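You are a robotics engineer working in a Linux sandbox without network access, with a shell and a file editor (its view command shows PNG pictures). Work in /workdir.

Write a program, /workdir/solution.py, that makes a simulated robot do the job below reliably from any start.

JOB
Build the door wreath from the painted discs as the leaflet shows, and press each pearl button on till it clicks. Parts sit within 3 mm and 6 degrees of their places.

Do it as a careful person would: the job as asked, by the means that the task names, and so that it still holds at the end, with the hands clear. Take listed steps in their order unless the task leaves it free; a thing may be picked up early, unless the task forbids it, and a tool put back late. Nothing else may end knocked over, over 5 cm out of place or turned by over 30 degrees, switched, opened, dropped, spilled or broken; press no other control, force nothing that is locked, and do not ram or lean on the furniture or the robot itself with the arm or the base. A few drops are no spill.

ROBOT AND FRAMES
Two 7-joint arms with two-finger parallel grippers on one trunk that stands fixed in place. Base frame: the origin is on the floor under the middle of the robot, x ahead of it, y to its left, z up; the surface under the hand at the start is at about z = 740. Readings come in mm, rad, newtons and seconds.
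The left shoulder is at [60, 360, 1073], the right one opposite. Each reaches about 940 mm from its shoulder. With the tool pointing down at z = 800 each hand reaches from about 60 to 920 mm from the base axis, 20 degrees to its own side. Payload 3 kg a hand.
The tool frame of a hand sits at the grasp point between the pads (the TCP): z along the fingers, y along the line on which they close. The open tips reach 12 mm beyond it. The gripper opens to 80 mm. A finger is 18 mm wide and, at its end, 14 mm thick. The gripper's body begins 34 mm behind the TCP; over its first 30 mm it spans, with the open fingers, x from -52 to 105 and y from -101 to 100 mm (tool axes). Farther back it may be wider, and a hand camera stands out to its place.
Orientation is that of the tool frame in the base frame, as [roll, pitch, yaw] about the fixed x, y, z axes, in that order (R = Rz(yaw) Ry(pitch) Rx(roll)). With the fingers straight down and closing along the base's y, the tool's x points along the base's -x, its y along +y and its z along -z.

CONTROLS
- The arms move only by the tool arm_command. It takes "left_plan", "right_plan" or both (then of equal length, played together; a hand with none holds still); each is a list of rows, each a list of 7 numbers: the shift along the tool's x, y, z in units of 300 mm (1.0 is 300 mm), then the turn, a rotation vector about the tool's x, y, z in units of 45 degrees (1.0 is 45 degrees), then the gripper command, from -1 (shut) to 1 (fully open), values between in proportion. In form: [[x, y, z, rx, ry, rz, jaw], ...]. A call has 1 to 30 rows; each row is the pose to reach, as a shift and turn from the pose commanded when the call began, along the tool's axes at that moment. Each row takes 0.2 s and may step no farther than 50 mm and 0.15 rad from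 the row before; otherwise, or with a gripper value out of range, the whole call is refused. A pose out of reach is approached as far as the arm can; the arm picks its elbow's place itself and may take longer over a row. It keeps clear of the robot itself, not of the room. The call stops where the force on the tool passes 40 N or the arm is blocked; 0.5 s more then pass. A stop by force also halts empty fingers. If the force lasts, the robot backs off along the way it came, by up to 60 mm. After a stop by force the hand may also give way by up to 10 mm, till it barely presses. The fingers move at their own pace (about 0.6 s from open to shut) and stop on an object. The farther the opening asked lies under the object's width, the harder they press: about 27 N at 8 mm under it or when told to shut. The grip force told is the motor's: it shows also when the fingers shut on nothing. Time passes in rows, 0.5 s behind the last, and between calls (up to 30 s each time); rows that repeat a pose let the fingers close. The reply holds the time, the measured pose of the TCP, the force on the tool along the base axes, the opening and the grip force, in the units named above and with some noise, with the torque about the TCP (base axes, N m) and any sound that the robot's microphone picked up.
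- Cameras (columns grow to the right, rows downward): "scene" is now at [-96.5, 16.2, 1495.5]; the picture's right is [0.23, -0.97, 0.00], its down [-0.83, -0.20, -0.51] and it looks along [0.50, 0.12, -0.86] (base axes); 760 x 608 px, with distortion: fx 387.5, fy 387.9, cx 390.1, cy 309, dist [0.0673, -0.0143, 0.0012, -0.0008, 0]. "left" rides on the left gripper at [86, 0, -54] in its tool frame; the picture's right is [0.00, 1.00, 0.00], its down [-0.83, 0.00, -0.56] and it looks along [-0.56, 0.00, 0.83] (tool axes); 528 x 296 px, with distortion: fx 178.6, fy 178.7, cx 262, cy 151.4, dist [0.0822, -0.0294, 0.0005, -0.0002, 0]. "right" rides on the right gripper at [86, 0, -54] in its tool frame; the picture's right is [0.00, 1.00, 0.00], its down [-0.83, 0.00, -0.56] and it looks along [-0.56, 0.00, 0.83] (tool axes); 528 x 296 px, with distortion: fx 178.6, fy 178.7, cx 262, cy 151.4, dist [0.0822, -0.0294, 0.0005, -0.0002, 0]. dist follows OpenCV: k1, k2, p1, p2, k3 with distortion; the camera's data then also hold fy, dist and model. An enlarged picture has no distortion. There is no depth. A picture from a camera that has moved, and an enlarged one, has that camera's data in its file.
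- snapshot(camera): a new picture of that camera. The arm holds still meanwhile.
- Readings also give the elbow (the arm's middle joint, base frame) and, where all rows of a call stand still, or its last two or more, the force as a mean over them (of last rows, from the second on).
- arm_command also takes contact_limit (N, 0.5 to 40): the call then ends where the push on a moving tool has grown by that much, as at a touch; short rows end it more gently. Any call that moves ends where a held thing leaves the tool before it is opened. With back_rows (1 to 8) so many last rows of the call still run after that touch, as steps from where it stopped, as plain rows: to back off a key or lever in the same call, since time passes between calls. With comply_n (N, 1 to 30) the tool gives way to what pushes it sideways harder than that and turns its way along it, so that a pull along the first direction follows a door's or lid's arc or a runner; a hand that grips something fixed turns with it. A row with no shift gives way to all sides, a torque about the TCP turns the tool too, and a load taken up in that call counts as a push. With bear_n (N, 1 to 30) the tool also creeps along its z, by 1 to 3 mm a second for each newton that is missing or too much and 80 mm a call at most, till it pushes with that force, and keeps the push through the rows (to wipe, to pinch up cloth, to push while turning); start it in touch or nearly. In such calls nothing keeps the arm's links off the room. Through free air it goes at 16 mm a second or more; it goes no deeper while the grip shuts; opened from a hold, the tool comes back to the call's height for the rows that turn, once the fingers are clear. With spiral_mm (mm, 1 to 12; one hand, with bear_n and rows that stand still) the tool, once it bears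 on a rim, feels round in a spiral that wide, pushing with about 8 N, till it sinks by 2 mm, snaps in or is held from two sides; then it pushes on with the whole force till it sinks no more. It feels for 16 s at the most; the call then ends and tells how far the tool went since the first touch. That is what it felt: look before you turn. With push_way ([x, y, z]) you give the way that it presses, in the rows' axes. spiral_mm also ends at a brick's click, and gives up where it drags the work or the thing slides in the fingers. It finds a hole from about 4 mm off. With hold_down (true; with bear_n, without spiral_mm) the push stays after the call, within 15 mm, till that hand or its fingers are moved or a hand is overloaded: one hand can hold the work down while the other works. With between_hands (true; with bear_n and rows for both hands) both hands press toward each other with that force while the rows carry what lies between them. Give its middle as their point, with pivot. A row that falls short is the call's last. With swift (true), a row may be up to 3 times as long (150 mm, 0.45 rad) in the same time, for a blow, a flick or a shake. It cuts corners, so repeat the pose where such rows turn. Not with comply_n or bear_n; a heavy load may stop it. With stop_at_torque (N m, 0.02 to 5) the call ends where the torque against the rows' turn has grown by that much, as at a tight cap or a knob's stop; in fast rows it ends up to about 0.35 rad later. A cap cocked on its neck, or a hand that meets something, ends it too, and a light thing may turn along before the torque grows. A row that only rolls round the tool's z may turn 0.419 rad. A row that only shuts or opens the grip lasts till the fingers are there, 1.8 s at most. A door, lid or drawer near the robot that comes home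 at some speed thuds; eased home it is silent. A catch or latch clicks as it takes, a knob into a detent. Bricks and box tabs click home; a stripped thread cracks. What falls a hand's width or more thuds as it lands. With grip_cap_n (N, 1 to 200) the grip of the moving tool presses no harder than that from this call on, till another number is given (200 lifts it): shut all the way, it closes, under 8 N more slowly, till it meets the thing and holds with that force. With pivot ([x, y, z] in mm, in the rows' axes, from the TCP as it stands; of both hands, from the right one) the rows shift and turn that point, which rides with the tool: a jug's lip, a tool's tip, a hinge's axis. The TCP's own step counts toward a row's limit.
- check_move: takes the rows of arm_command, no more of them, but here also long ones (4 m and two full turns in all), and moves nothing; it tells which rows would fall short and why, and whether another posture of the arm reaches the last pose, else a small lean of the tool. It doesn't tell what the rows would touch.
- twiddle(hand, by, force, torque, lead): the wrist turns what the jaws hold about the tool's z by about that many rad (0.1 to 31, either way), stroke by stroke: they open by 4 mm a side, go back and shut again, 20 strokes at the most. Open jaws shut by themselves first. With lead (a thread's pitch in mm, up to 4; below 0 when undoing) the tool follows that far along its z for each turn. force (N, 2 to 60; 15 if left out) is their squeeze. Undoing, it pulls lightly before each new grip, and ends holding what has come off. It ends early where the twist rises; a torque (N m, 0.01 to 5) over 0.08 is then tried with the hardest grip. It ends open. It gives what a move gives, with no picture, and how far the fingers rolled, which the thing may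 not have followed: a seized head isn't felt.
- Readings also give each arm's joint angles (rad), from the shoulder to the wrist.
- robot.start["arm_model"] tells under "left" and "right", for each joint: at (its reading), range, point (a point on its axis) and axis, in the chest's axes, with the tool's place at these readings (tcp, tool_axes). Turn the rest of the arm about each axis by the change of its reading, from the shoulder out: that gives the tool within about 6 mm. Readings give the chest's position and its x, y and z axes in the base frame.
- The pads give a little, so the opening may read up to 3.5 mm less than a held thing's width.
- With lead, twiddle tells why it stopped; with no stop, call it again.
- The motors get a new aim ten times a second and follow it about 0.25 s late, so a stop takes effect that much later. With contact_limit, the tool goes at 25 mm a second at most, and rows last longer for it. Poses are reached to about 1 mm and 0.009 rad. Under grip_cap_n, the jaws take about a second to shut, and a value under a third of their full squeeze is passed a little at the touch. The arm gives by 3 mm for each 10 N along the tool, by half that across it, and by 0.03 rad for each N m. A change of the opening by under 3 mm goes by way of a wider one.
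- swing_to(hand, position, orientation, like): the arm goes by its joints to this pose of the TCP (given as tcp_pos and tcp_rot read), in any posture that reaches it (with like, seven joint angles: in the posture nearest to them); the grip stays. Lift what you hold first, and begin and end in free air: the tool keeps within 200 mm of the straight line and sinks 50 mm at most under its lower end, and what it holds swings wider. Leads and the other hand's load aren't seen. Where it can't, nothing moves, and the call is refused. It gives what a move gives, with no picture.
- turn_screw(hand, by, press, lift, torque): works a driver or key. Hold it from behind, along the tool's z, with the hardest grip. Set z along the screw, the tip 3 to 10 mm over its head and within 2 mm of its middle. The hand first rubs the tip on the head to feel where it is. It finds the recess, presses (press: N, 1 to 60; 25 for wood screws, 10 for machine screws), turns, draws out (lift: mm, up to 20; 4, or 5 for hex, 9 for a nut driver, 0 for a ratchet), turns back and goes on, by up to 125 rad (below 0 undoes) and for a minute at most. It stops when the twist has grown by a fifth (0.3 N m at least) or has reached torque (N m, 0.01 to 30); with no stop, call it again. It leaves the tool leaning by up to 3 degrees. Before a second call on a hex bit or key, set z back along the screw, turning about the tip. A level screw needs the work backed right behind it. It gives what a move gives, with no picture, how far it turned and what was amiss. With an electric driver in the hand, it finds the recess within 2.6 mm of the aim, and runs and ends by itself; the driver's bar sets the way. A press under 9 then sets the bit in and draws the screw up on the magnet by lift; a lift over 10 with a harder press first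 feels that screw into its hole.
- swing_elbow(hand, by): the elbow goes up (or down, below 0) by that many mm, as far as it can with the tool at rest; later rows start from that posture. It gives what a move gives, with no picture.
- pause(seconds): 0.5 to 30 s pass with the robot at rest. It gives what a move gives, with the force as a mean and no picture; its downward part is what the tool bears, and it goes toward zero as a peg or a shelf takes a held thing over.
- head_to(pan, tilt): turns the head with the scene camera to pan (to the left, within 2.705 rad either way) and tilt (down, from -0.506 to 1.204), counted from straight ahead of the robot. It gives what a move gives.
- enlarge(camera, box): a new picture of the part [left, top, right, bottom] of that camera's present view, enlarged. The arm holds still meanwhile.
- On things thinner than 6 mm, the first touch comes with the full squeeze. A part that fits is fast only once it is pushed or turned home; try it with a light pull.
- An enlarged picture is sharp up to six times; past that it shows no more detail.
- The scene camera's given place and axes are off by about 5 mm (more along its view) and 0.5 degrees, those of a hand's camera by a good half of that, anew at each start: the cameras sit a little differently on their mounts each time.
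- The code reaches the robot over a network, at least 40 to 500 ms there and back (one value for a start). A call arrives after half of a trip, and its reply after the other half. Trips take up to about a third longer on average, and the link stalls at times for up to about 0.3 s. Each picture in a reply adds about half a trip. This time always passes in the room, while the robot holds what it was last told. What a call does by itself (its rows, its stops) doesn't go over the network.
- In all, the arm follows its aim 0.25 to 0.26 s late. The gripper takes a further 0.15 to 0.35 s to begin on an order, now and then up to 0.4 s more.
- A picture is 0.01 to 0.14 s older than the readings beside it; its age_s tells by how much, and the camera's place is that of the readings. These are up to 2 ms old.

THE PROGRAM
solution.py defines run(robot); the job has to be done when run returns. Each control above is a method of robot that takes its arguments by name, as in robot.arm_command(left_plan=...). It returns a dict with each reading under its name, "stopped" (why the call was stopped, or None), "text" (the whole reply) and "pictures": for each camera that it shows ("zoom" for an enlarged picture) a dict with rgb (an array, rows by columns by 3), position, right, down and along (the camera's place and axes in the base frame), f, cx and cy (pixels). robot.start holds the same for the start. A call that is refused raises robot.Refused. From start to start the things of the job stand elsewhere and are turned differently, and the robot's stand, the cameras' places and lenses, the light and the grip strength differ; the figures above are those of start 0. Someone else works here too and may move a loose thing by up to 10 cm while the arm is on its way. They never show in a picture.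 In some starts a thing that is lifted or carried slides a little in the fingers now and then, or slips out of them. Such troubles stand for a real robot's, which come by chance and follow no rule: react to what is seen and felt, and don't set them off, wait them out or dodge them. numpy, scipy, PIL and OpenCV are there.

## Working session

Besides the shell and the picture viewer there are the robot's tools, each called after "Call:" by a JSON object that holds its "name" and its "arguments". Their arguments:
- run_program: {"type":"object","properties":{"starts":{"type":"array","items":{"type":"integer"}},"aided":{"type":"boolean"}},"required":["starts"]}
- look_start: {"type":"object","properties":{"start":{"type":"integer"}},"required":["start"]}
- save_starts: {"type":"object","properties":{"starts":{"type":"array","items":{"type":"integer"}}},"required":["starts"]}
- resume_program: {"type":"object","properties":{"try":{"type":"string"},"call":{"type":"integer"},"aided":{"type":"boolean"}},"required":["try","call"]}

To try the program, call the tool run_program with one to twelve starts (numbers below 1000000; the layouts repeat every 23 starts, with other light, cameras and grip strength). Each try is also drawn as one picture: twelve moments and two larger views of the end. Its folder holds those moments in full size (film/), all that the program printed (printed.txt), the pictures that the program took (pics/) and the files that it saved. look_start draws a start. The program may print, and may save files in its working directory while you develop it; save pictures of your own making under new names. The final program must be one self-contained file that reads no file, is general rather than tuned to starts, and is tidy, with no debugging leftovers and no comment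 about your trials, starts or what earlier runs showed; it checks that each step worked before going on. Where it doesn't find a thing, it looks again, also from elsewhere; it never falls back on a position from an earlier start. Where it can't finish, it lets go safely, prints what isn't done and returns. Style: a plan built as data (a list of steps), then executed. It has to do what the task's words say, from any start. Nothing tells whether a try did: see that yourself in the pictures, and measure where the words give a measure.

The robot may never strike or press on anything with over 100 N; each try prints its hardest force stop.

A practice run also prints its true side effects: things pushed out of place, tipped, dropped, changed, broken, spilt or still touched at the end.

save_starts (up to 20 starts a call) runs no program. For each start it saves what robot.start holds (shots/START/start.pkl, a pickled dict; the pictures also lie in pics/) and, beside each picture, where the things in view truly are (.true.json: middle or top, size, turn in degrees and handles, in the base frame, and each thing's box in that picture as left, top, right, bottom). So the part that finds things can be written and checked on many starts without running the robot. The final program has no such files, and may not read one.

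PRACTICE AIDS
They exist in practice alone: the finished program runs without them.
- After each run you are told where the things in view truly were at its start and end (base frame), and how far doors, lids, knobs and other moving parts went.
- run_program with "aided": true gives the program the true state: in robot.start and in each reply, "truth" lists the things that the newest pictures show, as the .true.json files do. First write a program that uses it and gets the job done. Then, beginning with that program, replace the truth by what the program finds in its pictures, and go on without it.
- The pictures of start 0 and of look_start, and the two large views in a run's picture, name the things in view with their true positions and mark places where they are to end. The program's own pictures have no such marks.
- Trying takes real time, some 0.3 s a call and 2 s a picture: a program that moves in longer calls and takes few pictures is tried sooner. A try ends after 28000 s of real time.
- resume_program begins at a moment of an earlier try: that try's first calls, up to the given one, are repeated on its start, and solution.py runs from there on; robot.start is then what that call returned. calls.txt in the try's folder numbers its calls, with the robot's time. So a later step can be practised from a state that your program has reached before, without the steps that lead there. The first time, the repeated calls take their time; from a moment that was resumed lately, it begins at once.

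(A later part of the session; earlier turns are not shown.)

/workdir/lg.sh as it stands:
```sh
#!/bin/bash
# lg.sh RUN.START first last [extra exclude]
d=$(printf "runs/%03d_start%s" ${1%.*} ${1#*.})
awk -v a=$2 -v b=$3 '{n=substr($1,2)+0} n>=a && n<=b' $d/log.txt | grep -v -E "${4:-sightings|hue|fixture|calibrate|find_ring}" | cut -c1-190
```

Call:
{"name": "run_program", "arguments": {"starts": [23,1,2,3,4,5,7,10], "aided": true}}

```text
start 23: the program ran to its end; ended at 1678 s after 994 calls; force stops 0; side effects: none; picture: runs/014_start23/film.png
truly, at the start (base frame, mm): wreath ring middle [448.0, 190.0, 772.0], turned -90.0 degrees; short spacer middle [606.0, 346.0, 746.0], turned -2.0 degrees; violet flower disc middle [353.0, 570.0, 756.0], turned -90.0 degrees; tall spacer middle [336.0, -337.0, 754.0], turned 70.0 degrees; yellow flower disc middle [353.0, -190.0, 756.0], turned -40.0 degrees; short spacer middle [309.0, 431.0, 755.0], turned -113.0 degrees; pink flower disc middle [456.0, 440.0, 756.0], turned 10.0 degrees; tall spacer middle [456.0, -193.0, 763.0], turned -90.0 degrees; blue flower disc middle [456.0, -60.0, 756.0], turned 60.0 degrees; short spacer middle [428.0, 729.0, 746.0], turned -48.0 degrees; red flower disc middle [559.0, 570.0, 756.0], turned 110.0 degrees; tall spacer middle [349.0, 25.0, 750.0], turned 2.0 degrees; white flower disc middle [559.0, -190.0, 756.0], turned 160.0 degrees; wooden bow middle [566.0, 440.0, 758.0], turned -90.0 degrees; wooden butterfly middle [577.0, -60.0, 758.0], turned -90.0 degrees; pearl button middle [573.0, 709.0, 748.0], turned -127.0 degrees
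truly, at the end (base frame, mm): wreath ring middle [449.0, 190.0, 772.0], turned -91.0 degrees; short spacer middle [364.0, 245.0, 760.0], turned 173.0 degrees; violet flower disc middle [448.0, 97.0, 773.0], turned -75.0 degrees; yellow flower disc middle [534.0, 145.0, 789.0], turned -8.0 degrees; pink flower disc middle [534.0, 243.0, 773.0], turned 10.0 degrees; tall spacer middle [363.0, 147.0, 768.0], turned -52.0 degrees; blue flower disc middle [450.0, 292.0, 789.0], turned 141.0 degrees; red flower disc middle [365.0, 245.0, 773.0], turned 140.0 degrees; tall spacer middle [533.0, 145.0, 768.0], turned 19.0 degrees; white flower disc middle [363.0, 147.0, 789.0], turned -93.0 degrees; wooden bow middle [303.0, 197.0, 799.0], turned -90.0 degrees; wooden butterfly middle [519.0, 74.0, 799.0], turned -91.0 degrees; pearl button middle [533.0, 145.0, 805.0], turned -89.0 degrees; pearl button middle [363.0, 147.0, 805.0], turned 166.0 degrees; pearl button middle [534.0, 243.0, 789.0], turned 73.0 degrees; pearl button middle [448.0, 97.0, 789.0], turned 73.0 degrees
[167 246s] >>> picture 2, short spacer at -90 degrees from the hanger: FORCED
[371 573s] >>> picture 4, tall spacer at -30 degrees from the hanger: FORCED
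[405 626s] >>> picture 4, tall spacer at -30 degrees from the hanger: the right hand did not arrive: stopped in row 10 (right hand): the held thing left the tool; the commanded pose is now the measured one
[530 848s] >>> picture 6, pearl button at 150 degrees from the hanger: FORCED
[541 861s] >>> picture 6, pearl button at 150 degrees from the hanger: it is not on its peg
[617 978s] >>> picture 6, pearl button at 30 degrees from the hanger: FORCED
[661 1045s] >>> picture 6, pearl button at 30 degrees from the hanger: FORCED
[750 1186s] >>> picture 6, pearl button at -150 degrees from the hanger: FORCED
[788 1243s] >>> picture 6, pearl button at -150 degrees from the hanger: FORCED
[799 1258s] >>> picture 6, pearl button at -150 degrees from the hanger: it is not on its peg
END calls 994 pics 459 robot 1678s real 2562s cpu 492s done 20

start 1: the simulator could not run this start; take another

start 2: the program ran to its end; ended at 1429 s after 862 calls; force stops 0; side effects: none; picture: runs/014_start2/film.png
truly, at the start (base frame, mm): wreath ring middle [521.0, 189.0, 772.0], turned -91.0 degrees; short spacer middle [366.0, 472.0, 755.0], turned 117.0 degrees; violet flower disc middle [364.0, 618.0, 756.0], turned 51.0 degrees; tall spacer middle [497.0, -227.0, 763.0], turned 129.0 degrees; yellow flower disc middle [360.0, -259.0, 756.0], turned -54.0 degrees; short spacer middle [729.0, 477.0, 746.0], turned -176.0 degrees; pink flower disc middle [506.0, 431.0, 756.0], turned 10.0 degrees; tall spacer middle [489.0, -358.0, 754.0], turned 4.0 degrees; blue flower disc middle [503.0, -64.0, 756.0], turned 61.0 degrees; short spacer middle [347.0, 358.0, 752.0], turned -8.0 degrees; red flower disc middle [667.0, 626.0, 756.0], turned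 58.0 degrees; tall spacer middle [340.0, -104.0, 763.0], turned 24.0 degrees; white flower disc middle [608.0, -192.0, 756.0], turned 161.0 degrees; wooden bow middle [616.0, 432.0, 758.0], turned -90.0 degrees; wooden butterfly middle [623.0, -62.0, 758.0], turned -89.0 degrees; pearl button middle [617.0, 369.0, 757.0], turned 137.0 degrees
truly, at the end (base frame, mm): wreath ring middle [524.0, 182.0, 772.0], turned -90.0 degrees; violet flower disc middle [524.0, 89.0, 773.0], turned -113.0 degrees; tall spacer middle [525.0, 285.0, 768.0], turned -168.0 degrees; yellow flower disc middle [609.0, 137.0, 789.0], turned -3.0 degrees; short spacer middle [609.0, 235.0, 760.0], turned -130.0 degrees; pink flower disc middle [609.0, 235.0, 773.0], turned -18.0 degrees; blue flower disc middle [525.0, 284.0, 789.0], turned 57.0 degrees; red flower disc middle [440.0, 236.0, 773.0], turned 43.0 degrees; white flower disc middle [440.0, 138.0, 789.0], turned -153.0 degrees; wooden bow middle [379.0, 187.0, 799.0], turned -91.0 degrees; wooden butterfly middle [595.0, 67.0, 799.0], turned -91.0 degrees; pearl button middle [439.0, 236.0, 789.0], turned 148.0 degrees; pearl button middle [609.0, 235.0, 789.0], turned -80.0 degrees; pearl button middle [439.0, 138.0, 805.0], turned 62.0 degrees; pearl button middle [609.0, 137.0, 805.0], turned 96.0 degrees; pearl button middle [524.0, 89.0, 789.0], turned 85.0 degrees
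[281 437s] >>> picture 4, tall spacer at 90 degrees from the hanger: FORCED
[444 722s] >>> picture 5, blue disc at 90 degrees from the hanger: FORCED
[520 847s] >>> picture 5, blue disc at 90 degrees from the hanger: FORCED
END calls 862 pics 411 robot 1429s real 2277s cpu 433s done 20

start 3: the program ran to its end; ended at 805 s after 578 calls; force stops 0; side effects: none; picture: runs/014_start3/film.png
truly, at the start (base frame, mm): wreath ring middle [598.0, 90.0, 772.0], turned -90.0 degrees; short spacer middle [576.0, 579.0, 746.0], turned -122.0 degrees; violet flower disc middle [503.0, 470.0, 756.0], turned -90.0 degrees; tall spacer middle [640.0, -435.0, 754.0], turned -46.0 degrees; yellow flower disc middle [501.0, -334.0, 756.0], turned -111.0 degrees; short spacer middle [434.0, 251.0, 746.0], turned 13.0 degrees; pink flower disc middle [606.0, 340.0, 756.0], turned 10.0 degrees; tall spacer middle [453.0, -196.0, 763.0], turned -105.0 degrees; blue flower disc middle [605.0, -139.0, 756.0], turned 60.0 degrees; short spacer middle [803.0, 331.0, 746.0], turned 170.0 degrees; red flower disc middle [709.0, 470.0, 756.0], turned 110.0 degrees; tall spacer middle [645.0, -368.0, 754.0], turned -16.0 degrees; white flower disc middle [776.0, -315.0, 756.0], turned -1.0 degrees; wooden bow middle [716.0, 340.0, 758.0], turned -90.0 degrees; wooden butterfly middle [725.0, -138.0, 758.0], turned -90.0 degrees; pearl button middle [639.0, 594.0, 748.0], turned -18.0 degrees
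truly, at the end (base frame, mm): wreath ring middle [599.0, 89.0, 772.0], turned -90.0 degrees; short spacer middle [598.0, -4.0, 760.0], turned -167.0 degrees; violet flower disc middle [598.0, -5.0, 773.0], turned -178.0 degrees; tall spacer middle [640.0, -435.0, 754.0], turned -46.0 degrees; yellow flower disc middle [501.0, -334.0, 756.0], turned -111.0 degrees; pink flower disc middle [685.0, 142.0, 773.0], turned 23.0 degrees; tall spacer middle [514.0, 45.0, 768.0], turned -46.0 degrees; blue flower disc middle [605.0, -139.0, 756.0], turned 60.0 degrees; short spacer middle [684.0, 142.0, 760.0], turned 146.0 degrees; red flower disc middle [515.0, 143.0, 773.0], turned 5.0 degrees; tall spacer middle [559.0, 128.0, 750.0], turned 0.0 degrees; white flower disc middle [776.0, -315.0, 756.0], turned -1.0 degrees; wooden bow middle [716.0, 340.0, 758.0], turned -90.0 degrees; wooden butterfly middle [725.0, -138.0, 758.0], turned -90.0 degrees; pearl button middle [639.0, 594.0, 748.0], turned -18.0 degrees; pearl button middle [443.0, -126.0, 757.0], turned -89.0 degrees
[123 167s] >>> picture 2, short spacer at 30 degrees from the hanger: FORCED
[135 180s] >>> picture 2, short spacer at 30 degrees from the hanger: it is not on its peg
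[204 268s] >>> picture 2, short spacer at -90 degrees from the hanger: FORCED
[339 467s] >>> picture 4, tall spacer at -150 degrees from the hanger: FORCED
[351 480s] >>> picture 4, tall spacer at -150 degrees from the hanger: it is not on its peg
[392 548s] >>> picture 4, tall spacer at -150 degrees from the hanger: FORCED
[404 563s] >>> picture 4, tall spacer at -150 degrees from the hanger: it is not on its peg
[467 668s] >>> picture 4, tall spacer at 90 degrees from the hanger: FORCED
[578 804s] >>> MISSED ['tall spacer'] [('tall spacer', [640.0, -435.0, 754.0], 0), ('tall spacer', [514.0, 45.0, 768.0], 0), ('tall spacer', [559.0, 128.0, 750.0], 90)]
[578 804s] >>> Traceback (most recent call last):
  File "solution.py", line 2245, in run
    try: _run(robot)
         ~~~~^^^^^^^
  File "solution.py", line 2088, in run
    while steps and builder.carry_out(steps[0]):
                    ~~~~~~~~~~~~~~~~~^^^^^^^^^^
  File "solution.py", line 2238, in carry_out2
    try: return carry_out(s, step)
                ~~~~~~~~~^^^^^^^^^
  File "solution.py", line 2229, in carry_out
    return True if DROP[0] and left <= 0 else _carry(s, step)
                                              ~~~~~~^^^^^^^^^
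  File "solution.py", line 1862, in carry_out
    self.surveyor.survey()
    ~~~~~~~~~~~~~~~~~~~~^^
  File "solution.py", line 2223, in survey
    else: raise GiveUp
          ^^^^^^^^^^^^
<run_path>.GiveUp

END calls 578 pics 329 robot 804s real 1069s cpu 242s done 7

start 4: the program ran to its end; ended at 644 s after 351 calls; force stops 0; side effects: none; picture: runs/014_start4/film.png
truly, at the start (base frame, mm): wreath ring middle [548.0, 290.0, 772.0], turned -90.0 degrees; short spacer middle [608.0, 779.0, 746.0], turned -122.0 degrees; violet flower disc middle [418.0, 749.0, 754.0], turned 38.0 degrees; tall spacer middle [556.0, -231.0, 754.0], turned 68.0 degrees; yellow flower disc middle [453.0, -90.0, 756.0], turned -40.0 degrees; short spacer middle [435.0, 560.0, 755.0], turned 18.0 degrees; pink flower disc middle [556.0, 540.0, 756.0], turned 10.0 degrees; tall spacer middle [694.0, -69.0, 763.0], turned 89.0 degrees; blue flower disc middle [556.0, 40.0, 756.0], turned 60.0 degrees; short spacer middle [716.0, 459.0, 746.0], turned 170.0 degrees; red flower disc middle [659.0, 670.0, 756.0], turned 110.0 degrees; tall spacer middle [390.0, 128.0, 754.0], turned 84.0 degrees; white flower disc middle [713.0, -197.0, 752.0], turned 0.0 degrees; wooden bow middle [666.0, 540.0, 758.0], turned -90.0 degrees; wooden butterfly middle [726.0, 24.0, 757.0], turned 155.0 degrees; pearl button middle [421.0, 445.0, 748.0], turned 79.0 degrees
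truly, at the end (base frame, mm): wreath ring middle [548.0, 290.0, 772.0], turned -90.0 degrees; short spacer middle [547.0, 197.0, 760.0], turned -138.0 degrees; violet flower disc middle [418.0, 749.0, 754.0], turned 38.0 degrees; tall spacer middle [556.0, -231.0, 754.0], turned 68.0 degrees; yellow flower disc middle [453.0, -90.0, 756.0], turned -40.0 degrees; short spacer middle [632.0, 344.0, 760.0], turned -40.0 degrees; pink flower disc middle [556.0, 540.0, 756.0], turned 10.0 degrees; tall spacer middle [694.0, -69.0, 763.0], turned 89.0 degrees; blue flower disc middle [556.0, 40.0, 756.0], turned 60.0 degrees; short spacer middle [462.0, 344.0, 760.0], turned -155.0 degrees; red flower disc middle [559.0, 446.0, 784.0], turned 138.0 degrees; tall spacer middle [390.0, 128.0, 754.0], turned 84.0 degrees; white flower disc middle [713.0, -197.0, 752.0], turned 0.0 degrees; wooden bow middle [666.0, 540.0, 758.0], turned -90.0 degrees; wooden butterfly middle [726.0, 24.0, 757.0], turned 155.0 degrees; pearl button middle [421.0, 445.0, 748.0], turned 79.0 degrees
[165 320s] >>> picture 3, red disc at 150 degrees from the hanger: FORCED
[351 629s] >>> MISSED ['red disc'] [('red flower disc', [559.0, 446.0, 784.0], 28)]
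[351 629s] >>> Traceback (most recent call last):
  File "solution.py", line 2245, in run
    try: _run(robot)
         ~~~~^^^^^^^
  File "solution.py", line 2088, in run
    while steps and builder.carry_out(steps[0]):
                    ~~~~~~~~~~~~~~~~~^^^^^^^^^^
  File "solution.py", line 2238, in carry_out2
    try: return carry_out(s, step)
                ~~~~~~~~~^^^^^^^^^
  File "solution.py", line 2229, in carry_out
    return True if DROP[0] and left <= 0 else _carry(s, step)
                                              ~~~~~~^^^^^^^^^
  File "solution.py", line 1862, in carry_out
    self.surveyor.survey()
    ~~~~~~~~~~~~~~~~~~~~^^
  File "solution.py", line 2223, in survey
    else: raise GiveUp
          ^^^^^^^^^^^^
<run_path>.GiveUp

END calls 351 pics 237 robot 629s real 723s cpu 166s done 3

start 5: the program ran to its end; ended at 4053 s after 2306 calls; force stops 0; side effects: none; picture: runs/014_start5/film.png
truly, at the start (base frame, mm): wreath ring middle [548.0, 240.0, 772.0], turned -90.0 degrees; short spacer middle [620.0, 667.0, 755.0], turned -179.0 degrees; violet flower disc middle [453.0, 620.0, 756.0], turned -90.0 degrees; tall spacer middle [753.0, -6.0, 754.0], turned -50.0 degrees; yellow flower disc middle [436.0, -130.0, 756.0], turned -43.0 degrees; short spacer middle [604.0, 723.0, 746.0], turned 89.0 degrees; pink flower disc middle [556.0, 490.0, 756.0], turned 10.0 degrees; tall spacer middle [539.0, -138.0, 763.0], turned -93.0 degrees; blue flower disc middle [545.0, -5.0, 756.0], turned 57.0 degrees; short spacer middle [402.0, 433.0, 755.0], turned -103.0 degrees; red flower disc middle [726.0, 688.0, 755.0], turned -25.0 degrees; tall spacer middle [558.0, -273.0, 754.0], turned -111.0 degrees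; white flower disc middle [709.0, -193.0, 755.0], turned -122.0 degrees; wooden bow middle [666.0, 490.0, 758.0], turned -90.0 degrees; wooden butterfly middle [665.0, -10.0, 758.0], turned -93.0 degrees; pearl button middle [370.0, 372.0, 748.0], turned -175.0 degrees
truly, at the end (base frame, mm): wreath ring middle [549.0, 239.0, 772.0], turned -89.0 degrees; short spacer middle [550.0, 145.0, 760.0], turned -72.0 degrees; violet flower disc middle [550.0, 145.0, 773.0], turned -169.0 degrees; tall spacer middle [465.0, 193.0, 768.0], turned -75.0 degrees; yellow flower disc middle [635.0, 196.0, 789.0], turned -57.0 degrees; short spacer middle [633.0, 294.0, 760.0], turned -2.0 degrees; pink flower disc middle [633.0, 294.0, 773.0], turned -43.0 degrees; tall spacer middle [547.0, 341.0, 768.0], turned -62.0 degrees; blue flower disc middle [547.0, 341.0, 789.0], turned 91.0 degrees; short spacer middle [464.0, 291.0, 760.0], turned -78.0 degrees; red flower disc middle [464.0, 291.0, 773.0], turned 7.0 degrees; tall spacer middle [634.0, 196.0, 768.0], turned 17.0 degrees; white flower disc middle [465.0, 193.0, 789.0], turned -155.0 degrees; wooden bow middle [666.0, 490.0, 758.0], turned -90.0 degrees; wooden butterfly middle [590.0, 72.0, 756.0], turned -58.0 degrees; pearl button middle [463.0, 291.0, 789.0], turned 170.0 degrees

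[1285 2123s] >>> picture 6, pearl button at 30 degrees from the hanger: it is not on its peg
[1353 2252s] >>> picture 6, pearl button at 30 degrees from the hanger: FORCED
[1365 2267s] >>> picture 6, pearl button at 30 degrees from the hanger: it is not on its peg
[1439 2406s] >>> picture 6, pearl button at 30 degrees from the hanger: it is not on its peg
[1526 2572s] >>> picture 6, pearl button at -90 degrees from the hanger: FORCED
[1650 2793s] >>> picture 6, pearl button at -150 degrees from the hanger: FORCED
[1711 2896s] >>> picture 6, pearl button at -150 degrees from the hanger: FORCED
[1832 3139s] >>> picture 6, pearl button at -30 degrees from the hanger: FORCED
[1882 3232s] >>> picture 6, pearl button at -30 degrees from the hanger: FORCED
[1932 3333s] >>> picture 6, pearl button at -30 degrees from the hanger: FORCED
[1946 3350s] >>> picture 6, pearl button at -30 degrees from the hanger: it is not on its peg
[1973 3400s] >>> picture 6, pearl button at -30 degrees from the hanger: something keeps the fingers from the pearl button
[1985 3414s] >>> picture 6, pearl button at -30 degrees from the hanger: it is not on its peg
[2041 3518s] >>> picture 7, butterfly at -60 degrees from the hanger: FORCED
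[2070 3576s] >>> picture 7, butterfly at -60 degrees from the hanger: FORCED
[2092 3618s] >>> picture 7, butterfly at -60 degrees from the hanger: the butterfly has moved
[2110 3654s] >>> picture 7, butterfly at -60 degrees from the hanger: the butterfly has moved
[2129 3692s] >>> picture 7, butterfly at -60 degrees from the hanger: the butterfly has moved
[2148 3730s] >>> picture 7, butterfly at -60 degrees from the hanger: the butterfly has moved
[2166 3767s] >>> picture 7, butterfly at -60 degrees from the hanger: the butterfly has moved
[2184 3802s] >>> picture 7, butterfly at -60 degrees from the hanger: the butterfly has moved
[2203 3840s] >>> picture 7, butterfly at -60 degrees from the hanger: the butterfly has moved
[2222 3877s] >>> picture 7, butterfly at -60 degrees from the hanger: the butterfly has moved
[2249 3936s] >>> picture 7, butterfly at -60 degrees from the hanger: the butterfly has moved
[2268 3974s] >>> picture 7, butterfly at -60 degrees from the hanger: the butterfly has moved
[2287 4012s] >>> picture 7, butterfly at -60 degrees from the hanger: the butterfly has moved
[2305 4048s] >>> picture 7, butterfly at -60 degrees from the hanger: the butterfly has moved
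END calls 2306 pics 1298 robot 4052s real 5619s cpu 1346s done 18

start 7: the program ran to its end; ended at 5937 s after 3346 calls; force stops 1, the hardest at 40 N; side effects: none; picture: runs/014_start7/film.png
truly, at the start (base frame, mm): wreath ring middle [438.0, 264.0, 772.0], turned -89.0 degrees; short spacer middle [568.0, 576.0, 755.0], turned -56.0 degrees; tall spacer middle [484.0, -201.0, 763.0], turned 171.0 degrees; yellow flower disc middle [313.0, -199.0, 756.0], turned -93.0 degrees; short spacer middle [681.0, 557.0, 746.0], turned -160.0 degrees; pink flower disc middle [456.0, 490.0, 756.0], turned 10.0 degrees; tall spacer middle [533.0, -150.0, 763.0], turned 110.0 degrees; blue flower disc middle [456.0, -10.0, 756.0], turned 60.0 degrees; short spacer middle [297.0, 456.0, 755.0], turned -100.0 degrees; red flower disc middle [598.0, 679.0, 756.0], turned -10.0 degrees; tall spacer middle [313.0, -2.0, 763.0], turned 22.0 degrees; white flower disc middle [665.0, -163.0, 752.0], turned 179.0 degrees; wooden bow middle [566.0, 490.0, 758.0], turned -90.0 degrees; wooden butterfly middle [577.0, -10.0, 758.0], turned -90.0 degrees; pearl button middle [493.0, -142.0, 757.0], turned -89.0 degrees; pearl button middle [493.0, 662.0, 757.0], turned -70.0 degrees
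truly, at the end (base frame, mm): wreath ring middle [438.0, 262.0, 772.0], turned -88.0 degrees; short spacer middle [521.0, 317.0, 760.0], turned -79.0 degrees; violet flower disc middle [440.0, 168.0, 773.0], turned -23.0 degrees; yellow flower disc middle [524.0, 219.0, 789.0], turned -82.0 degrees; short spacer middle [441.0, 168.0, 760.0], turned 130.0 degrees; pink flower disc middle [521.0, 317.0, 773.0], turned -33.0 degrees; tall spacer middle [435.0, 364.0, 768.0], turned 70.0 degrees; blue flower disc middle [435.0, 364.0, 789.0], turned 47.0 degrees; red flower disc middle [351.0, 312.0, 773.0], turned 31.0 degrees; white flower disc middle [354.0, 215.0, 789.0], turned -93.0 degrees; wooden bow middle [566.0, 490.0, 758.0], turned -90.0 degrees; wooden butterfly middle [577.0, -10.0, 758.0], turned -90.0 degrees; pearl button middle [521.0, 318.0, 789.0], turned 132.0 degrees; pearl button middle [354.0, 215.0, 805.0], turned 29.0 degrees; pearl button middle [440.0, 168.0, 789.0], turned -52.0 degrees; pearl button middle [595.0, 194.0, 749.0], turned -7.0 degrees
s] >>> picture 4, tall spacer at -30 degrees from the hanger: FORCED
[1127 1898s] >>> picture 4, tall spacer at -30 degrees from the hanger: it is not on its peg
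[1193 2018s] >>> picture 4, tall spacer at -30 degrees from the hanger: FORCED
[1205 2035s] >>> picture 4, tall spacer at -30 degrees from the hanger: it is not on its peg
[1311 2247s] >>> picture 5, blue disc at 90 degrees from the hanger: the pearl button is not where it was seen
[1451 2506s] >>> picture 5, blue disc at 90 degrees from the hanger: the pearl button is not where it was seen
[1689 2946s] >>> picture 6, pearl button at 30 degrees from the hanger: FORCED
[1890 3315s] >>> picture 6, pearl button at -150 degrees from the hanger: FORCED
[2029 3556s] >>> picture 6, pearl button at 90 degrees from the hanger: the pearl button is not where it was seen
[2100 3688s] >>> picture 6, pearl button at 90 degrees from the hanger: the pearl button is not where it was seen
[2144 3760s] >>> picture 6, pearl button at 90 degrees from the hanger: the left hand did not arrive: stopped in row 9 (left hand): the force on the tool passed its limit at 40 N (the readings are from after the stop); the commanded pose is now the measured on
[2303 4046s] >>> picture 6, pearl button at 90 degrees from the hanger: FORCED
[2439 4295s] >>> picture 6, pearl button at 90 degrees from the hanger: the pearl button has moved
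[2568 4520s] >>> picture 6, pearl button at 90 degrees from the hanger: the pearl button is not where it was seen
[2701 4769s] >>> picture 6, pearl button at 90 degrees from the hanger: the pearl button has moved
[2811 4963s] >>> picture 6, pearl button at 90 degrees from the hanger: the pearl button has moved
[2862 5059s] >>> picture 6, pearl button at 90 degrees from the hanger: the pearl button is not where it was seen
[2936 5206s] >>> picture 6, pearl button at 90 degrees from the hanger: the pearl button has moved
[3058 5417s] >>> picture 6, pearl button at 90 degrees from the hanger: the pearl button has moved
[3217 5674s] >>> MISSED ['pearl button'] [('pearl button', [354.0, 215.0, 805.0], 0), ('pearl button', [440.0, 168.0, 789.0], 0)]
[3228 5713s] >>> picture 6, pearl button at 90 degrees from the hanger: the pearl button has moved
[3284 5821s] >>> picture 6, pearl button at 90 degrees from the hanger: the pearl button has moved
[3343 5930s] >>> picture 6, pearl button at 90 degrees from the hanger: the pearl button has moved
END calls 3346 pics 2361 robot 5937s real 7607s cpu 2167s done 16

start 10: the simulator could not run this start; take another
```

```bash
cd /workdir && df -h . | tail -1 && du -sh runs/014_* && for k in 23 2 3 4 5 7; do echo "== $k"; grep -E "FORCED DROP|STOPPED" runs/014_start$k/log.txt | cut -c1-110; done
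```

```text
/dev/vda        252G   12G   70G  15% /
216M	runs/014_start1
195M	runs/014_start10
325M	runs/014_start2
424M	runs/014_start23
310M	runs/014_start3
179M	runs/014_start4
1.3G	runs/014_start5
1.8G	runs/014_start7
== 23
[164 238s] FORCED DROP short spacer 14 25 [441.8 379.4 835. ] from ring 185
[368 566s] FORCED DROP tall spacer 12 17 [ 604.1 -124.5  835. ] from ring 355
[405 626s] STOPPED stopped in row 10 (right hand): the held thing left the tool; the commanded pose is now the
[527 843s] FORCED DROP pearl button 7 7 [351.3 239.3 822.1] from ring 106
[615 974s] FORCED DROP pearl button 2 15 [321.3 -33.4 835. ] from ring 261
[658 1039s] FORCED DROP pearl button 7 15 [422.9  81.  835. ] from ring 116
[747 1179s] FORCED DROP pearl button 14 26 [459.2 395.9 836.1] from ring 201
[785 1236s] FORCED DROP pearl button 9 10 [381.6 181.9 836.6] from ring 67
== 2
[278 430s] FORCED DROP tall spacer 15 19 [516.3 175.6 846.1] from ring 17
[441 714s] FORCED DROP blue disc 15 15 [552.  349.6 838.5] from ring 167
[517 838s] FORCED DROP blue disc 21 22 [776.6 515.4 807.7] from ring 416
== 3
[120 159s] FORCED DROP short spacer 16 19 [676.9 134.2 911.9] from ring 89
[201 261s] FORCED DROP short spacer 11 24 [579.7 335.3 835. ] from ring 242
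[336 460s] FORCED DROP tall spacer 10 10 [525.1  41.7 849.3] from ring 91
[390 544s] FORCED DROP tall spacer 2 2 [520.9  33.8 849.5] from ring 98
[464 661s] FORCED DROP tall spacer 16 20 [617.4  67.8 846.7] from ring 31
== 4
[162 312s] FORCED DROP red disc 10 12 [552.6 426.3 838.4] from ring 131
== 5
[168 232s] FORCED DROP short spacer 14 14 [643.7 300.4 822.3] from ring 111
[656 975s] FORCED DROP tall spacer 5 19 [729.1  10.1 900. ] from ring 295
[790 1217s] FORCED DROP tall spacer 17 18 [561.3 315.7 849.3] from ring 72
[1027 1652s] FORCED DROP yellow disc 14 15 [688.3 164.  837.7] from ring 159
[1115 1806s] FORCED DROP pearl button 4 8 [415.1 340.9 835. ] from ring 166
[1200 1962s] FORCED DROP pearl button 10 11 [645.3 299.9 835. ] from ring 111
[1350 2245s] FORCED DROP pearl button 8 14 [511.8 223.1 835. ] from ring 44
[1523 2565s] FORCED DROP pearl button 8 10 [615.8 -95.6 835. ] from ring 346
[1647 2786s] FORCED DROP pearl button 8 10 [478.8 149.6 836.5] from ring 118
[1708 2890s] FORCED DROP pearl button 6 14 [602.4 -89.9 835. ] from ring 339
[1830 3134s] FORCED DROP pearl button 2 7 [482.   -1.6 835. ] from ring 254
[1879 3226s] FORCED DROP pearl button 5 13 [482.9  -5.5 835. ] from ring 259
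[1929 3326s] FORCED DROP pearl button 9 11 [608.7 153.7 837.2] from ring 109
[2038 3511s] FORCED DROP butterfly 6 7 [578.3  99.1 840.9] from ring 147
[2068 3572s] FORCED DROP butterfly 3 3 [620.5  67.6 843.2] from ring 189
== 7
[376 620s] FORCED DROP tall spacer 16 16 [530.7 229.6 849.4] from ring 100
[889 1477s] FORCED DROP tall spacer 3 12 [624.5  97.6 860. ] from ring 252
[1031 1735s] FORCED DROP tall spacer 5 5 [535.7 224.4 849.7] from ring 107
[1113 1877s] FORCED DROP tall spacer 2 3 [552.9 206.7 842.3] from ring 130
[1191 2014s] FORCED DROP tall spacer 1 3 [566.4 195.7 835. ] from ring 147
[1686 2940s] FORCED DROP pearl button 5 11 [572.4 173.2 835. ] from ring 163
[1887 3308s] FORCED DROP pearl button 7 16 [442.2  -2.8 835.6] from ring 270
[2144 3760s] STOPPED stopped in row 9 (left hand): the force on the tool passed its limit at 40 N (the reading
[2300 4038s] FORCED DROP pearl button 5 9 [599.1 164.6 835. ] from ring 191
```

```bash
cd /workdir && cat runs/014_start5/printed.txt | cut -c1-130 | head -22; echo; cat runs/014_start7/printed.txt | cut -c1-130 | head -22
```

```text
[171 239s] >>> picture 2, short spacer at 30 degrees from the hanger: FORCED
[185 254s] >>> picture 2, short spacer at 30 degrees from the hanger: it is not on its peg
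[267 365s] >>> picture 2, short spacer at 30 degrees from the hanger: it is not on its peg
[355 501s] >>> picture 2, short spacer at 30 degrees from the hanger: it is not on its peg
[449 632s] >>> picture 2, short spacer at 30 degrees from the hanger: it is not on its peg
[659 981s] >>> picture 4, tall spacer at -150 degrees from the hanger: FORCED
[793 1226s] >>> picture 4, tall spacer at 90 degrees from the hanger: FORCED
[807 1244s] >>> picture 4, tall spacer at 90 degrees from the hanger: it is not on its peg
[856 1342s] >>> picture 4, tall spacer at 90 degrees from the hanger: something keeps the fingers from the tall spacer
[864 1350s] >>> picture 4, tall spacer at 90 degrees from the hanger: it is not on its peg
[1030 1660s] >>> picture 5, yellow disc at -30 degrees from the hanger: FORCED
[1118 1812s] >>> picture 6, pearl button at 150 degrees from the hanger: FORCED
[1203 1969s] >>> picture 6, pearl button at 30 degrees from the hanger: FORCED
[1216 1986s] >>> picture 6, pearl button at 30 degrees from the hanger: it is not on its peg
[1285 2123s] >>> picture 6, pearl button at 30 degrees from the hanger: it is not on its peg
[1353 2252s] >>> picture 6, pearl button at 30 degrees from the hanger: FORCED
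[1365 2267s] >>> picture 6, pearl button at 30 degrees from the hanger: it is not on its peg
[1439 2406s] >>> picture 6, pearl button at 30 degrees from the hanger: it is not on its peg
[1526 2572s] >>> picture 6, pearl button at -90 degrees from the hanger: FORCED
[1650 2793s] >>> picture 6, pearl button at -150 degrees from the hanger: FORCED
[1711 2896s] >>> picture 6, pearl button at -150 degrees from the hanger: FORCED
[1832 3139s] >>> picture 6, pearl button at -30 degrees from the hanger: FORCED

[379 628s] >>> picture 4, tall spacer at -30 degrees from the hanger: FORCED
[394 646s] >>> picture 4, tall spacer at -30 degrees from the hanger: it is not on its peg
[573 934s] >>> picture 4, tall spacer at -30 degrees from the hanger: it is not on its peg
[741 1201s] >>> picture 4, tall spacer at -30 degrees from the hanger: the tall spacer has moved
[750 1212s] >>> picture 4, tall spacer at -30 degrees from the hanger: it is not on its peg
[891 1482s] >>> picture 4, tall spacer at -30 degrees from the hanger: FORCED
[906 1512s] >>> picture 4, tall spacer at -30 degrees from the hanger: it is not on its peg
[1034 1742s] >>> picture 4, tall spacer at -30 degrees from the hanger: FORCED
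[1049 1764s] >>> picture 4, tall spacer at -30 degrees from the hanger: it is not on its peg
[1115 1882s] >>> picture 4, tall spacer at -30 degrees from the hanger: FORCED
[1127 1898s] >>> picture 4, tall spacer at -30 degrees from the hanger: it is not on its peg
[1193 2018s] >>> picture 4, tall spacer at -30 degrees from the hanger: FORCED
[1205 2035s] >>> picture 4, tall spacer at -30 degrees from the hanger: it is not on its peg
[1311 2247s] >>> picture 5, blue disc at 90 degrees from the hanger: the pearl button is not where it was seen
[1451 2506s] >>> picture 5, blue disc at 90 degrees from the hanger: the pearl button is not where it was seen
[1689 2946s] >>> picture 6, pearl button at 30 degrees from the hanger: FORCED
[1890 3315s] >>> picture 6, pearl button at -150 degrees from the hanger: FORCED
[2029 3556s] >>> picture 6, pearl button at 90 degrees from the hanger: the pearl button is not where it was seen
[2100 3688s] >>> picture 6, pearl button at 90 degrees from the hanger: the pearl button is not where it was seen
[2144 3760s] >>> picture 6, pearl button at 90 degrees from the hanger: the left hand did not arrive: stopped in row 9 (left hand)
[2303 4046s] >>> picture 6, pearl button at 90 degrees from the hanger: FORCED
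[2439 4295s] >>> picture 6, pearl button at 90 degrees from the hanger: the pearl button has moved
```

```bash
cd /workdir && ls runs/014_start1 runs/014_start10; tail -3 runs/014_start1/calls.txt runs/014_start10/calls.txt 2>/dev/null | cut -c1-200; free -m; ./lg.sh 14.5 185 500 "hue|fixture|calibrate|find_ring|check_grip|track_w|check_peg|sightings.*fit 0\.([0-3]|4[0-6])" | cut -c1-170 | head -70
```

```text
runs/014_start1:
pics
printed.txt
solution.py

runs/014_start10:
pics
printed.txt
solution.py
               total        used        free      shared  buff/cache   available
Mem:            3987         314        3741          13         110        3672
Swap:              0           0           0
[185 254s]    seat_gap short spacer moved [-0.9 -1.1 10.2] turn 0.0 fit 0.19
[185 254s] >>> picture 2, short spacer at 30 degrees from the hanger: it is not on its peg
[185 254s] survey 
[188 260s]    <genexpr>  [548.8 243.8 740. ] yaw 0.1 fit 0.79
[188 260s]    <genexpr>  [548.7 243.8 740. ] yaw 120.1 fit 0.66
[188 260s]    <genexpr>  [548.8 243.8 740. ] yaw 0.1 fit 0.79
[193 260s]    sightings bow scene 1 [675.  490.9 758. ] tilt 0 fit 0.78 TRUE wooden bow err [ 9.   0.9 -0. ] tilt 0
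[194 260s]    sightings short spacer scene 1 [708.4 328.7 750.9] tilt 90 fit 0.81 TRUE short spacer err [1.4 0.7 0.9] tilt 90
[195 260s]    sightings pearl button scene 1 [683.7  72.6 749. ] tilt 90 fit 0.50 true?
[196 260s]    sightings pearl button scene 1 [369.6 371.6 748. ] tilt 0 fit 0.65 TRUE pearl button err [-0.4 -0.4 -0. ] tilt 0
[200 260s]    sightings red disc scene 1 [556.2 490.3 756.1] tilt 0 fit 0.90 TRUE pink flower disc err [0.2 0.3 0.1] tilt 0
[201 260s]    sightings red disc scene 1 [452.4 619.6 756.1] tilt 0 fit 0.89 TRUE violet flower disc err [-0.6 -0.4  0.1] tilt 0
[202 260s]    sightings red disc scene 1 [729.  690.9 754.7] tilt 8 fit 0.84 TRUE red flower disc err [ 3.   2.9 -0.3] tilt 8
[203 260s]    sightings short spacer scene 1 [604.8 723.8 746. ] tilt 0 fit 0.84 TRUE short spacer err [0.8 0.8 0. ] tilt 0
[204 260s]    sightings pearl button scene 1 [457.5 457.7 757.1] tilt 0 fit 0.71 true?
[205 260s]    sightings pearl button scene 1 [766.  578.2 749. ] tilt 90 fit 0.66 true?
[207 260s]    sightings white disc scene 1 [545.2  -4.7 756.3] tilt 0 fit 0.92 TRUE blue flower disc err [0.2 0.3 0.3] tilt 0
[208 260s]    sightings butterfly scene 1 [663.7 -10.2 758.1] tilt 0 fit 0.79 TRUE wooden butterfly err [-1.3 -0.2  0.1] tilt 0
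[209 260s]    sightings tall spacer scene 1 [752.1  -5.5 757.1] tilt 1 fit 0.87 TRUE tall spacer err [-0.9  0.5  3.1] tilt 0
[210 260s]    sightings pearl button scene 1 [359.8 152.2 750.5] tilt 21 fit 0.73 true?
[211 260s]    sightings white disc scene 1 [ 435.5 -129.7  756.3] tilt 0 fit 0.89 TRUE yellow flower disc err [-0.5  0.3  0.3] tilt 0
[212 260s]    sightings white disc scene 1 [ 768.7 -269.   747. ] tilt 0 fit 0.91 TRUE white flower disc err [ 2.7 -1.   0. ] tilt 0
[213 260s]    sightings tall spacer scene 1 [ 559.  -273.1  754. ] tilt 0 fit 0.82 TRUE tall spacer err [ 1.  -0.1  0. ] tilt 0
[214 260s]    sightings tall spacer scene 1 [ 538.9 -137.6  763.3] tilt 0 fit 0.82 TRUE tall spacer err [-0.1  0.4  0.3] tilt 0
[215 260s]    sightings pearl button scene 1 [ 457.5 -278.6  748. ] tilt 0 fit 0.68 true?
[237 310s]    measure pearl button left 1 [681.7  72.1 749. ] tilt 90 fit 0.82 true?
[239 315s]    measure pearl button left 2 [681.8  72.  749. ] tilt 90 fit 0.83 true?
[239 315s]    survey missing [] (43.6 cpu)
[239 315s]    choose short spacer at [604.8 723.8 746. ] tilt 0: left direct True cost 3.3 width 21.8 play 5.5 tool [604.8 723.8 754.  -63.7   0.   -0. ] (0.7 cpu)
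[244 326s]    measure short spacer left 1 [604.  722.8 746. ] tilt 0 fit 0.76 TRUE short spacer err [-0.  -0.2  0. ] tilt 0
[244 326s]    choose short spacer at [604.  722.8 746. ] tilt 0: left direct True cost 1.8 width 21.8 play 5.5 tool [ 604.   722.8  754.  -101.2    0.    -0. ] (0.7 cpu)
[246 329s]    confirm short spacer moved [ 0.4 -0.1  0. ] turn 0.0 fit 0.69
[248 332s]    touch left 0.0 off [-0.5 -0.3 -0.9] limit 6 force [0.0, -0.4, 0.2] (0.0 cpu)
[251 336s]    pick width 20.0 held [-0.1 -0.   7.1] lean 0 (0.0 cpu)
[254 341s] put_down left
[256 349s]    touch left 3.9 off [-0.6 -0.2  3.8] limit 3 force [0.1, -0.5, 0.6] (0.0 cpu)
[258 352s]    put_down [781.7 520.1 746. ] tool [782.2 521.4 788.5 -71.3  -5.1  -2.8] (0.3 cpu)
[261 356s]    seat_gap short spacer moved [ 1.   0.  10.5] turn 0.0 fit 0.17
[264 359s]    seat_gap short spacer moved [1.  1.  9.5] turn 0.1 fit 0.17
[267 365s]    seat_gap short spacer moved [ 0.1 -0.1 10.6] turn 0.0 fit 0.17
[267 365s] >>> picture 2, short spacer at 30 degrees from the hanger: it is not on its peg
[267 365s] survey 
[271 371s]    <genexpr>  [548.7 243.9 740. ] yaw 0.1 fit 0.80
[271 371s]    <genexpr>  [548.7 243.8 740. ] yaw 120.1 fit 0.66
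[271 371s]    <genexpr>  [548.7 243.9 740. ] yaw 0.1 fit 0.80
[276 371s]    sightings bow scene 1 [675.  490.9 758. ] tilt 0 fit 0.77 TRUE wooden bow err [ 9.   0.9 -0. ] tilt 0
[277 371s]    sightings short spacer scene 1 [708.3 328.7 750.9] tilt 90 fit 0.81 TRUE short spacer err [1.3 0.7 0.9] tilt 90
[278 371s]    sightings pearl button scene 1 [683.7  72.7 749. ] tilt 90 fit 0.48 true?
[279 371s]    sightings pearl button scene 1 [369.6 371.6 748. ] tilt 0 fit 0.65 TRUE pearl button err [-0.4 -0.4 -0. ] tilt 0
[283 371s]    sightings red disc scene 1 [556.2 490.3 756.1] tilt 0 fit 0.90 TRUE pink flower disc err [0.2 0.3 0.1] tilt 0
[284 371s]    sightings red disc scene 1 [452.5 619.6 756.1] tilt 0 fit 0.89 TRUE violet flower disc err [-0.5 -0.4  0.1] tilt 0
[285 371s]    sightings red disc scene 1 [729.  690.9 754.7] tilt 8 fit 0.84 TRUE red flower disc err [ 3.   2.9 -0.3] tilt 8
[286 371s]    sightings short spacer scene 1 [783.7 523.  746. ] tilt 0 fit 0.82 TRUE short spacer err [2.7 2.  0. ] tilt 0
[287 371s]    sightings pearl button scene 1 [457.5 457.7 757.1] tilt 0 fit 0.70 true?
[288 371s]    sightings pearl button scene 1 [766.  578.2 749. ] tilt 90 fit 0.69 true?
[291 371s]    sightings white disc scene 1 [545.2  -4.7 756.3] tilt 0 fit 0.92 TRUE blue flower disc err [0.2 0.3 0.3] tilt 0
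[292 371s]    sightings butterfly scene 1 [663.6 -10.2 758.1] tilt 0 fit 0.79 TRUE wooden butterfly err [-1.4 -0.2  0.1] tilt 0
[293 371s]    sightings tall spacer scene 1 [752.1  -5.5 757. ] tilt 1 fit 0.87 TRUE tall spacer err [-0.9  0.5  3. ] tilt 0
[294 371s]    sightings pearl button scene 1 [359.9 152.2 750.5] tilt 21 fit 0.71 true?
[295 371s]    sightings white disc scene 1 [ 435.5 -129.7  756.3] tilt 0 fit 0.89 TRUE yellow flower disc err [-0.5  0.3  0.3] tilt 0
[296 371s]    sightings white disc scene 1 [ 768.7 -269.1  747. ] tilt 0 fit 0.91 TRUE white flower disc err [ 2.7 -1.1  0. ] tilt 0
[297 371s]    sightings tall spacer scene 1 [ 559.  -273.1  754. ] tilt 0 fit 0.82 TRUE tall spacer err [ 1.  -0.1  0. ] tilt 0
[298 371s]    sightings tall spacer scene 1 [ 538.9 -137.6  763.3] tilt 0 fit 0.82 TRUE tall spacer err [-0.1  0.4  0.3] tilt 0
[299 371s]    sightings pearl button scene 1 [ 457.5 -278.6  748. ] tilt 0 fit 0.67 true?
[310 371s]    sightings pearl button scene 1 [396.  627.6 751.1] tilt 57 fit 0.53 true?
[321 423s]    measure pearl button left 1 [397.  631.2 751.1] tilt 60 fit 0.47 true?
[323 428s]    measure pearl button left 2 [412.4 639.4 759.3] tilt 90 fit 0.30 true?
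[325 436s]    measure pearl button left 1 [402.5 638.3 759.3] tilt 90 fit 0.41 true?
[328 442s]    sightings pearl button left 1 [681.3  71.6 749. ] tilt 90 fit 0.70 true?
[328 442s]    survey missing [] (48.8 cpu)
```

```bash
cd /workdir && ./lg.sh 14.5 251 256 nothing | cut -c1-170; ./lg.sh 14.5 328 660 "hue|fixture|calibrate|genexpr|track_w|sightings|seat_gap|touch|confirm" | cut -c1-170 | head -60
```

```text
[251 336s]    pick width 20.0 held [-0.1 -0.   7.1] lean 0 (0.0 cpu)
[253 341s]    check_peg  moved [-0.3 -0.5 -0. ] turn 0.0 fit 0.80
[254 341s]    check_grip short spacer was [-0.1 -0.   7.1] moved [ 0.1 -0.  -0.4] turned [ 0.  -0.3  0. ] fit 0.71 w 20.0 TRUE moved [ 0.5  0.1 -0.7] tilt 0 (0)
[254 341s]    check_grip short spacer was [-0.1 -0.   7.1] moved [ 1.3 -0.1 -1.2] turned [-0.   0.2  0. ] fit 0.76 w 20.0 TRUE moved [ 0.5  0.1 -0.7] tilt 0 (0)
[254 341s] put_down left
[256 349s]    touch left 3.9 off [-0.6 -0.2  3.8] limit 3 force [0.1, -0.5, 0.6] (0.0 cpu)
[328 442s]    survey missing [] (48.8 cpu)
[328 442s]    choose short spacer at [783.7 523.  746. ] tilt 0: left direct True cost 2.5 width 21.8 play 5.5 tool [ 783.7  523.   754.  -117.7   -0.    -0. ] (0.9 cpu)
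[330 450s]    measure short spacer left 1 [781.2 520.9 746. ] tilt 0 fit 0.70 TRUE short spacer err [ 0.2 -0.1  0. ] tilt 0
[332 457s]    measure short spacer left 2 [781.  521.2 746. ] tilt 0 fit 0.70 TRUE short spacer err [0.  0.2 0. ] tilt 0
[332 457s]    choose short spacer at [781.  521.2 746. ] tilt 0: left direct True cost 2.9 width 21.8 play 5.5 tool [781.  521.2 754.  -57.6   0.   -0. ] (1.0 cpu)
[339 473s]    pick width 21.2 held [1.2 0.  7.3] lean 0 (0.0 cpu)
[341 477s]    check_peg  moved [-0.4 -0.9 -0. ] turn 0.0 fit 0.79
[342 477s]    check_grip short spacer was [1.2 0.  7.3] moved [ 0.1 -0.  -0.6] turned [ 0.  -0.1  0. ] fit 0.73 w 21.2 TRUE moved [ 1.   1.  -0.3] tilt 0 (0)
[342 477s]    check_grip short spacer was [1.2 0.  7.3] moved [ 1.7 -0.  -1.7] turned [0. 1. 0.] fit 0.77 w 21.2 TRUE moved [ 1.   1.  -0.3] tilt 0 (1)
[342 477s] put_down left
[346 490s]    put_down [782.7 520.8 746. ] tool [ 782.5  519.5  788.4 -117.3   -3.     0.8] (0.4 cpu)
[355 501s] >>> picture 2, short spacer at 30 degrees from the hanger: it is not on its peg
[355 501s] survey 
[411 563s]    measure pearl button left 1 [550.7 432.  751.8] tilt 65 fit 0.48 true?
[413 568s]    measure pearl button left 2 [538.6 446.  759.3] tilt 90 fit 0.32 true?
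[418 577s]    measure pearl button left 1 [563.1 444.9 759.3] tilt 90 fit 0.39 true?
[425 581s]    survey missing [] (55.2 cpu)
[425 581s]    choose short spacer at [785.6 521.7 746. ] tilt 0: left direct True cost 2.5 width 21.8 play 5.5 tool [ 785.6  521.7  754.  -117.6   -0.    -0. ] (0.8 cpu)
[427 593s]    measure short spacer left 1 [782.8 519.7 746. ] tilt 0 fit 0.77 TRUE short spacer err [-0.2 -0.3  0. ] tilt 0
[429 597s]    measure short spacer left 2 [783.  519.7 746. ] tilt 0 fit 0.72 TRUE short spacer err [-0.  -0.3  0. ] tilt 0
[429 597s]    choose short spacer at [783.  519.7 746. ] tilt 0: left direct True cost 1.8 width 21.8 play 5.5 tool [783.  519.7 754.  -65.    0.   -0. ] (1.0 cpu)
[436 610s]    pick width 21.2 held [-1.   0.   6.3] lean 0 (0.0 cpu)
[436 610s] put_down left
[440 619s]    put_down [767.2 521.9 746. ] tool [768.4 521.7 787.3 -57.9   6.7   6.4] (0.4 cpu)
[449 632s] >>> picture 2, short spacer at 30 degrees from the hanger: it is not on its peg
[449 632s] survey 
[503 690s]    measure pearl button left 1 [681.8  72.1 749. ] tilt 90 fit 0.80 true?
[505 695s]    measure pearl button left 2 [681.8  72.1 749. ] tilt 90 fit 0.82 true?
[505 695s]    survey missing [] (46.4 cpu)
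[505 695s]    choose short spacer at [770.7 523.5 746. ] tilt 0: left direct True cost 2.5 width 21.8 play 5.5 tool [770.7 523.5 754.  -50.5   0.   -0. ] (1.2 cpu)
[507 703s]    measure short spacer left 1 [768.1 521.5 746. ] tilt 0 fit 0.74 TRUE short spacer err [ 0.1 -0.5  0. ] tilt 0
[509 708s]    measure short spacer left 2 [768.2 521.6 746. ] tilt 0 fit 0.71 TRUE short spacer err [ 0.2 -0.4  0. ] tilt 0
[509 708s]    choose short spacer at [768.2 521.6 746. ] tilt 0: left direct True cost 1.8 width 21.8 play 5.5 tool [768.2 521.6 754.  -50.3   0.   -0. ] (0.7 cpu)
[516 720s]    pick width 21.1 held [-1.4  0.   7.8] lean 0 (0.0 cpu)
[521 728s]    check_peg  moved [-0.5 -0.7  0. ] turn 0.0 fit 0.76
[522 728s]    check_grip short spacer was [-1.4  0.   7.8] moved [ 0.1 -0.  -0.1] turned [ 0.  -0.3 -0. ] fit 0.71 w 21.1 TRUE moved [1.2 0.1 0.6] tilt 0 (0)
[522 728s]    check_grip short spacer was [-1.4  0.   7.8] moved [ 0.7 -0.  -0.4] turned [-0.  -0.4 -0. ] fit 0.75 w 21.1 TRUE moved [1.2 0.1 0.6] tilt 0 (0)
[522 728s] slide_on left [633.1 293.7 767.6 -81.5   0.4   0.2]
[530 739s] >>> done: picture 2, short spacer at 30 degrees from the hanger
[530 739s]    choose short spacer at [708.4 328.7 750.9] tilt 90: left direct False cost 71.3 width 12.0 play 5.5 tool [708.4 328.7 760.9  16.8  -0.   -0. ] (0.3 cpu)
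[532 742s]    measure short spacer left 1 [706.8 328.2 750.9] tilt 90 fit 0.63 TRUE short spacer err [-0.2  0.2  0.9] tilt 90
[534 748s]    measure short spacer left 2 [707.2 328.1 750.9] tilt 90 fit 0.68 TRUE short spacer err [0.2 0.1 0.9] tilt 90
[534 748s]    choose short spacer at [707.2 328.1 750.9] tilt 90: left direct False cost 72.0 width 12.0 play 5.5 tool [707.2 328.1 760.9  17.   -0.   -0. ] (0.2 cpu)
[541 764s]    pick width 11.9 held [0.4 0.  9.4] lean 90 (0.0 cpu)
[541 764s] put_down left
[545 776s]    put_down [781.3 519.7 751.3] tool [780.1 521.7 795.1  62.3  -8.4   2.3] (0.4 cpu)
[545 776s]    choose short spacer at [781.3 519.7 751.3] tilt 90: left direct False cost 54.0 width 21.8 play 5.5 tool [774.2 521.6 759.2 -27.6  -5.4 -20.3] (0.4 cpu)
[547 779s]    measure short spacer left 1 [781.  518.  750.9] tilt 90 fit 0.73 TRUE short spacer err [ 0.  -0.   0.9] tilt 90
[549 785s]    measure short spacer left 2 [780.9 518.4 750.9] tilt 90 fit 0.70 TRUE short spacer err [-0.1  0.4  0.9] tilt 90
[549 785s]    choose short spacer at [780.9 518.4 750.9] tilt 90: left direct False cost 53.6 width 21.8 play 5.5 tool [773.8 520.1 758.8 -26.8  -5.1 -20.4] (0.2 cpu)
[556 797s]    pick width 19.5 held [-5.2 -0.   8.9] lean 69 (0.0 cpu)
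[556 797s] put_down left
[560 808s]    put_down [603.  595.7 755.1] tool [605.2 594.8 803.7 -53.5  27.2  46.7] (0.3 cpu)
[560 808s]    choose short spacer at [603.  595.7 755.1] tilt 0: left direct True cost 2.5 width 21.8 play 5.5 tool [603.  595.7 763.1 -53.5   0.   -0. ] (1.3 cpu)
[562 812s]    measure short spacer left 1 [600.7 596.5 755.1] tilt 0 fit 0.69 TRUE short spacer err [-0.3 -0.5  0.1] tilt 180
[562 812s]    choose short spacer at [600.7 596.5 755.1] tilt 0: left direct True cost 1.9 width 21.8 play 5.5 tool [600.7 596.5 763.1 -46.1   0.   -0. ] (1.1 cpu)
[569 824s]    pick width 20.5 held [-0.4  0.   8.8] lean 0 (0.0 cpu)
[571 828s]    check_peg  moved [-0.1 -0.5 -0. ] turn 0.0 fit 0.76
[572 828s]    check_grip short spacer was [-0.4  0.   8.8] moved [ 0.1  0.  -0. ] turned [ 0.   0.1 -0. ] fit 0.70 w 20.5 TRUE moved [1.1 0.3 0.2] tilt 179 (0)
[572 828s]    check_grip short spacer was [-0.4  0.   8.8] moved [ 2.6 -0.  -1.8] turned [-0.   2.2  0. ] fit 0.76 w 20.5 TRUE moved [1.1 0.3 0.2] tilt 179 (2)
```

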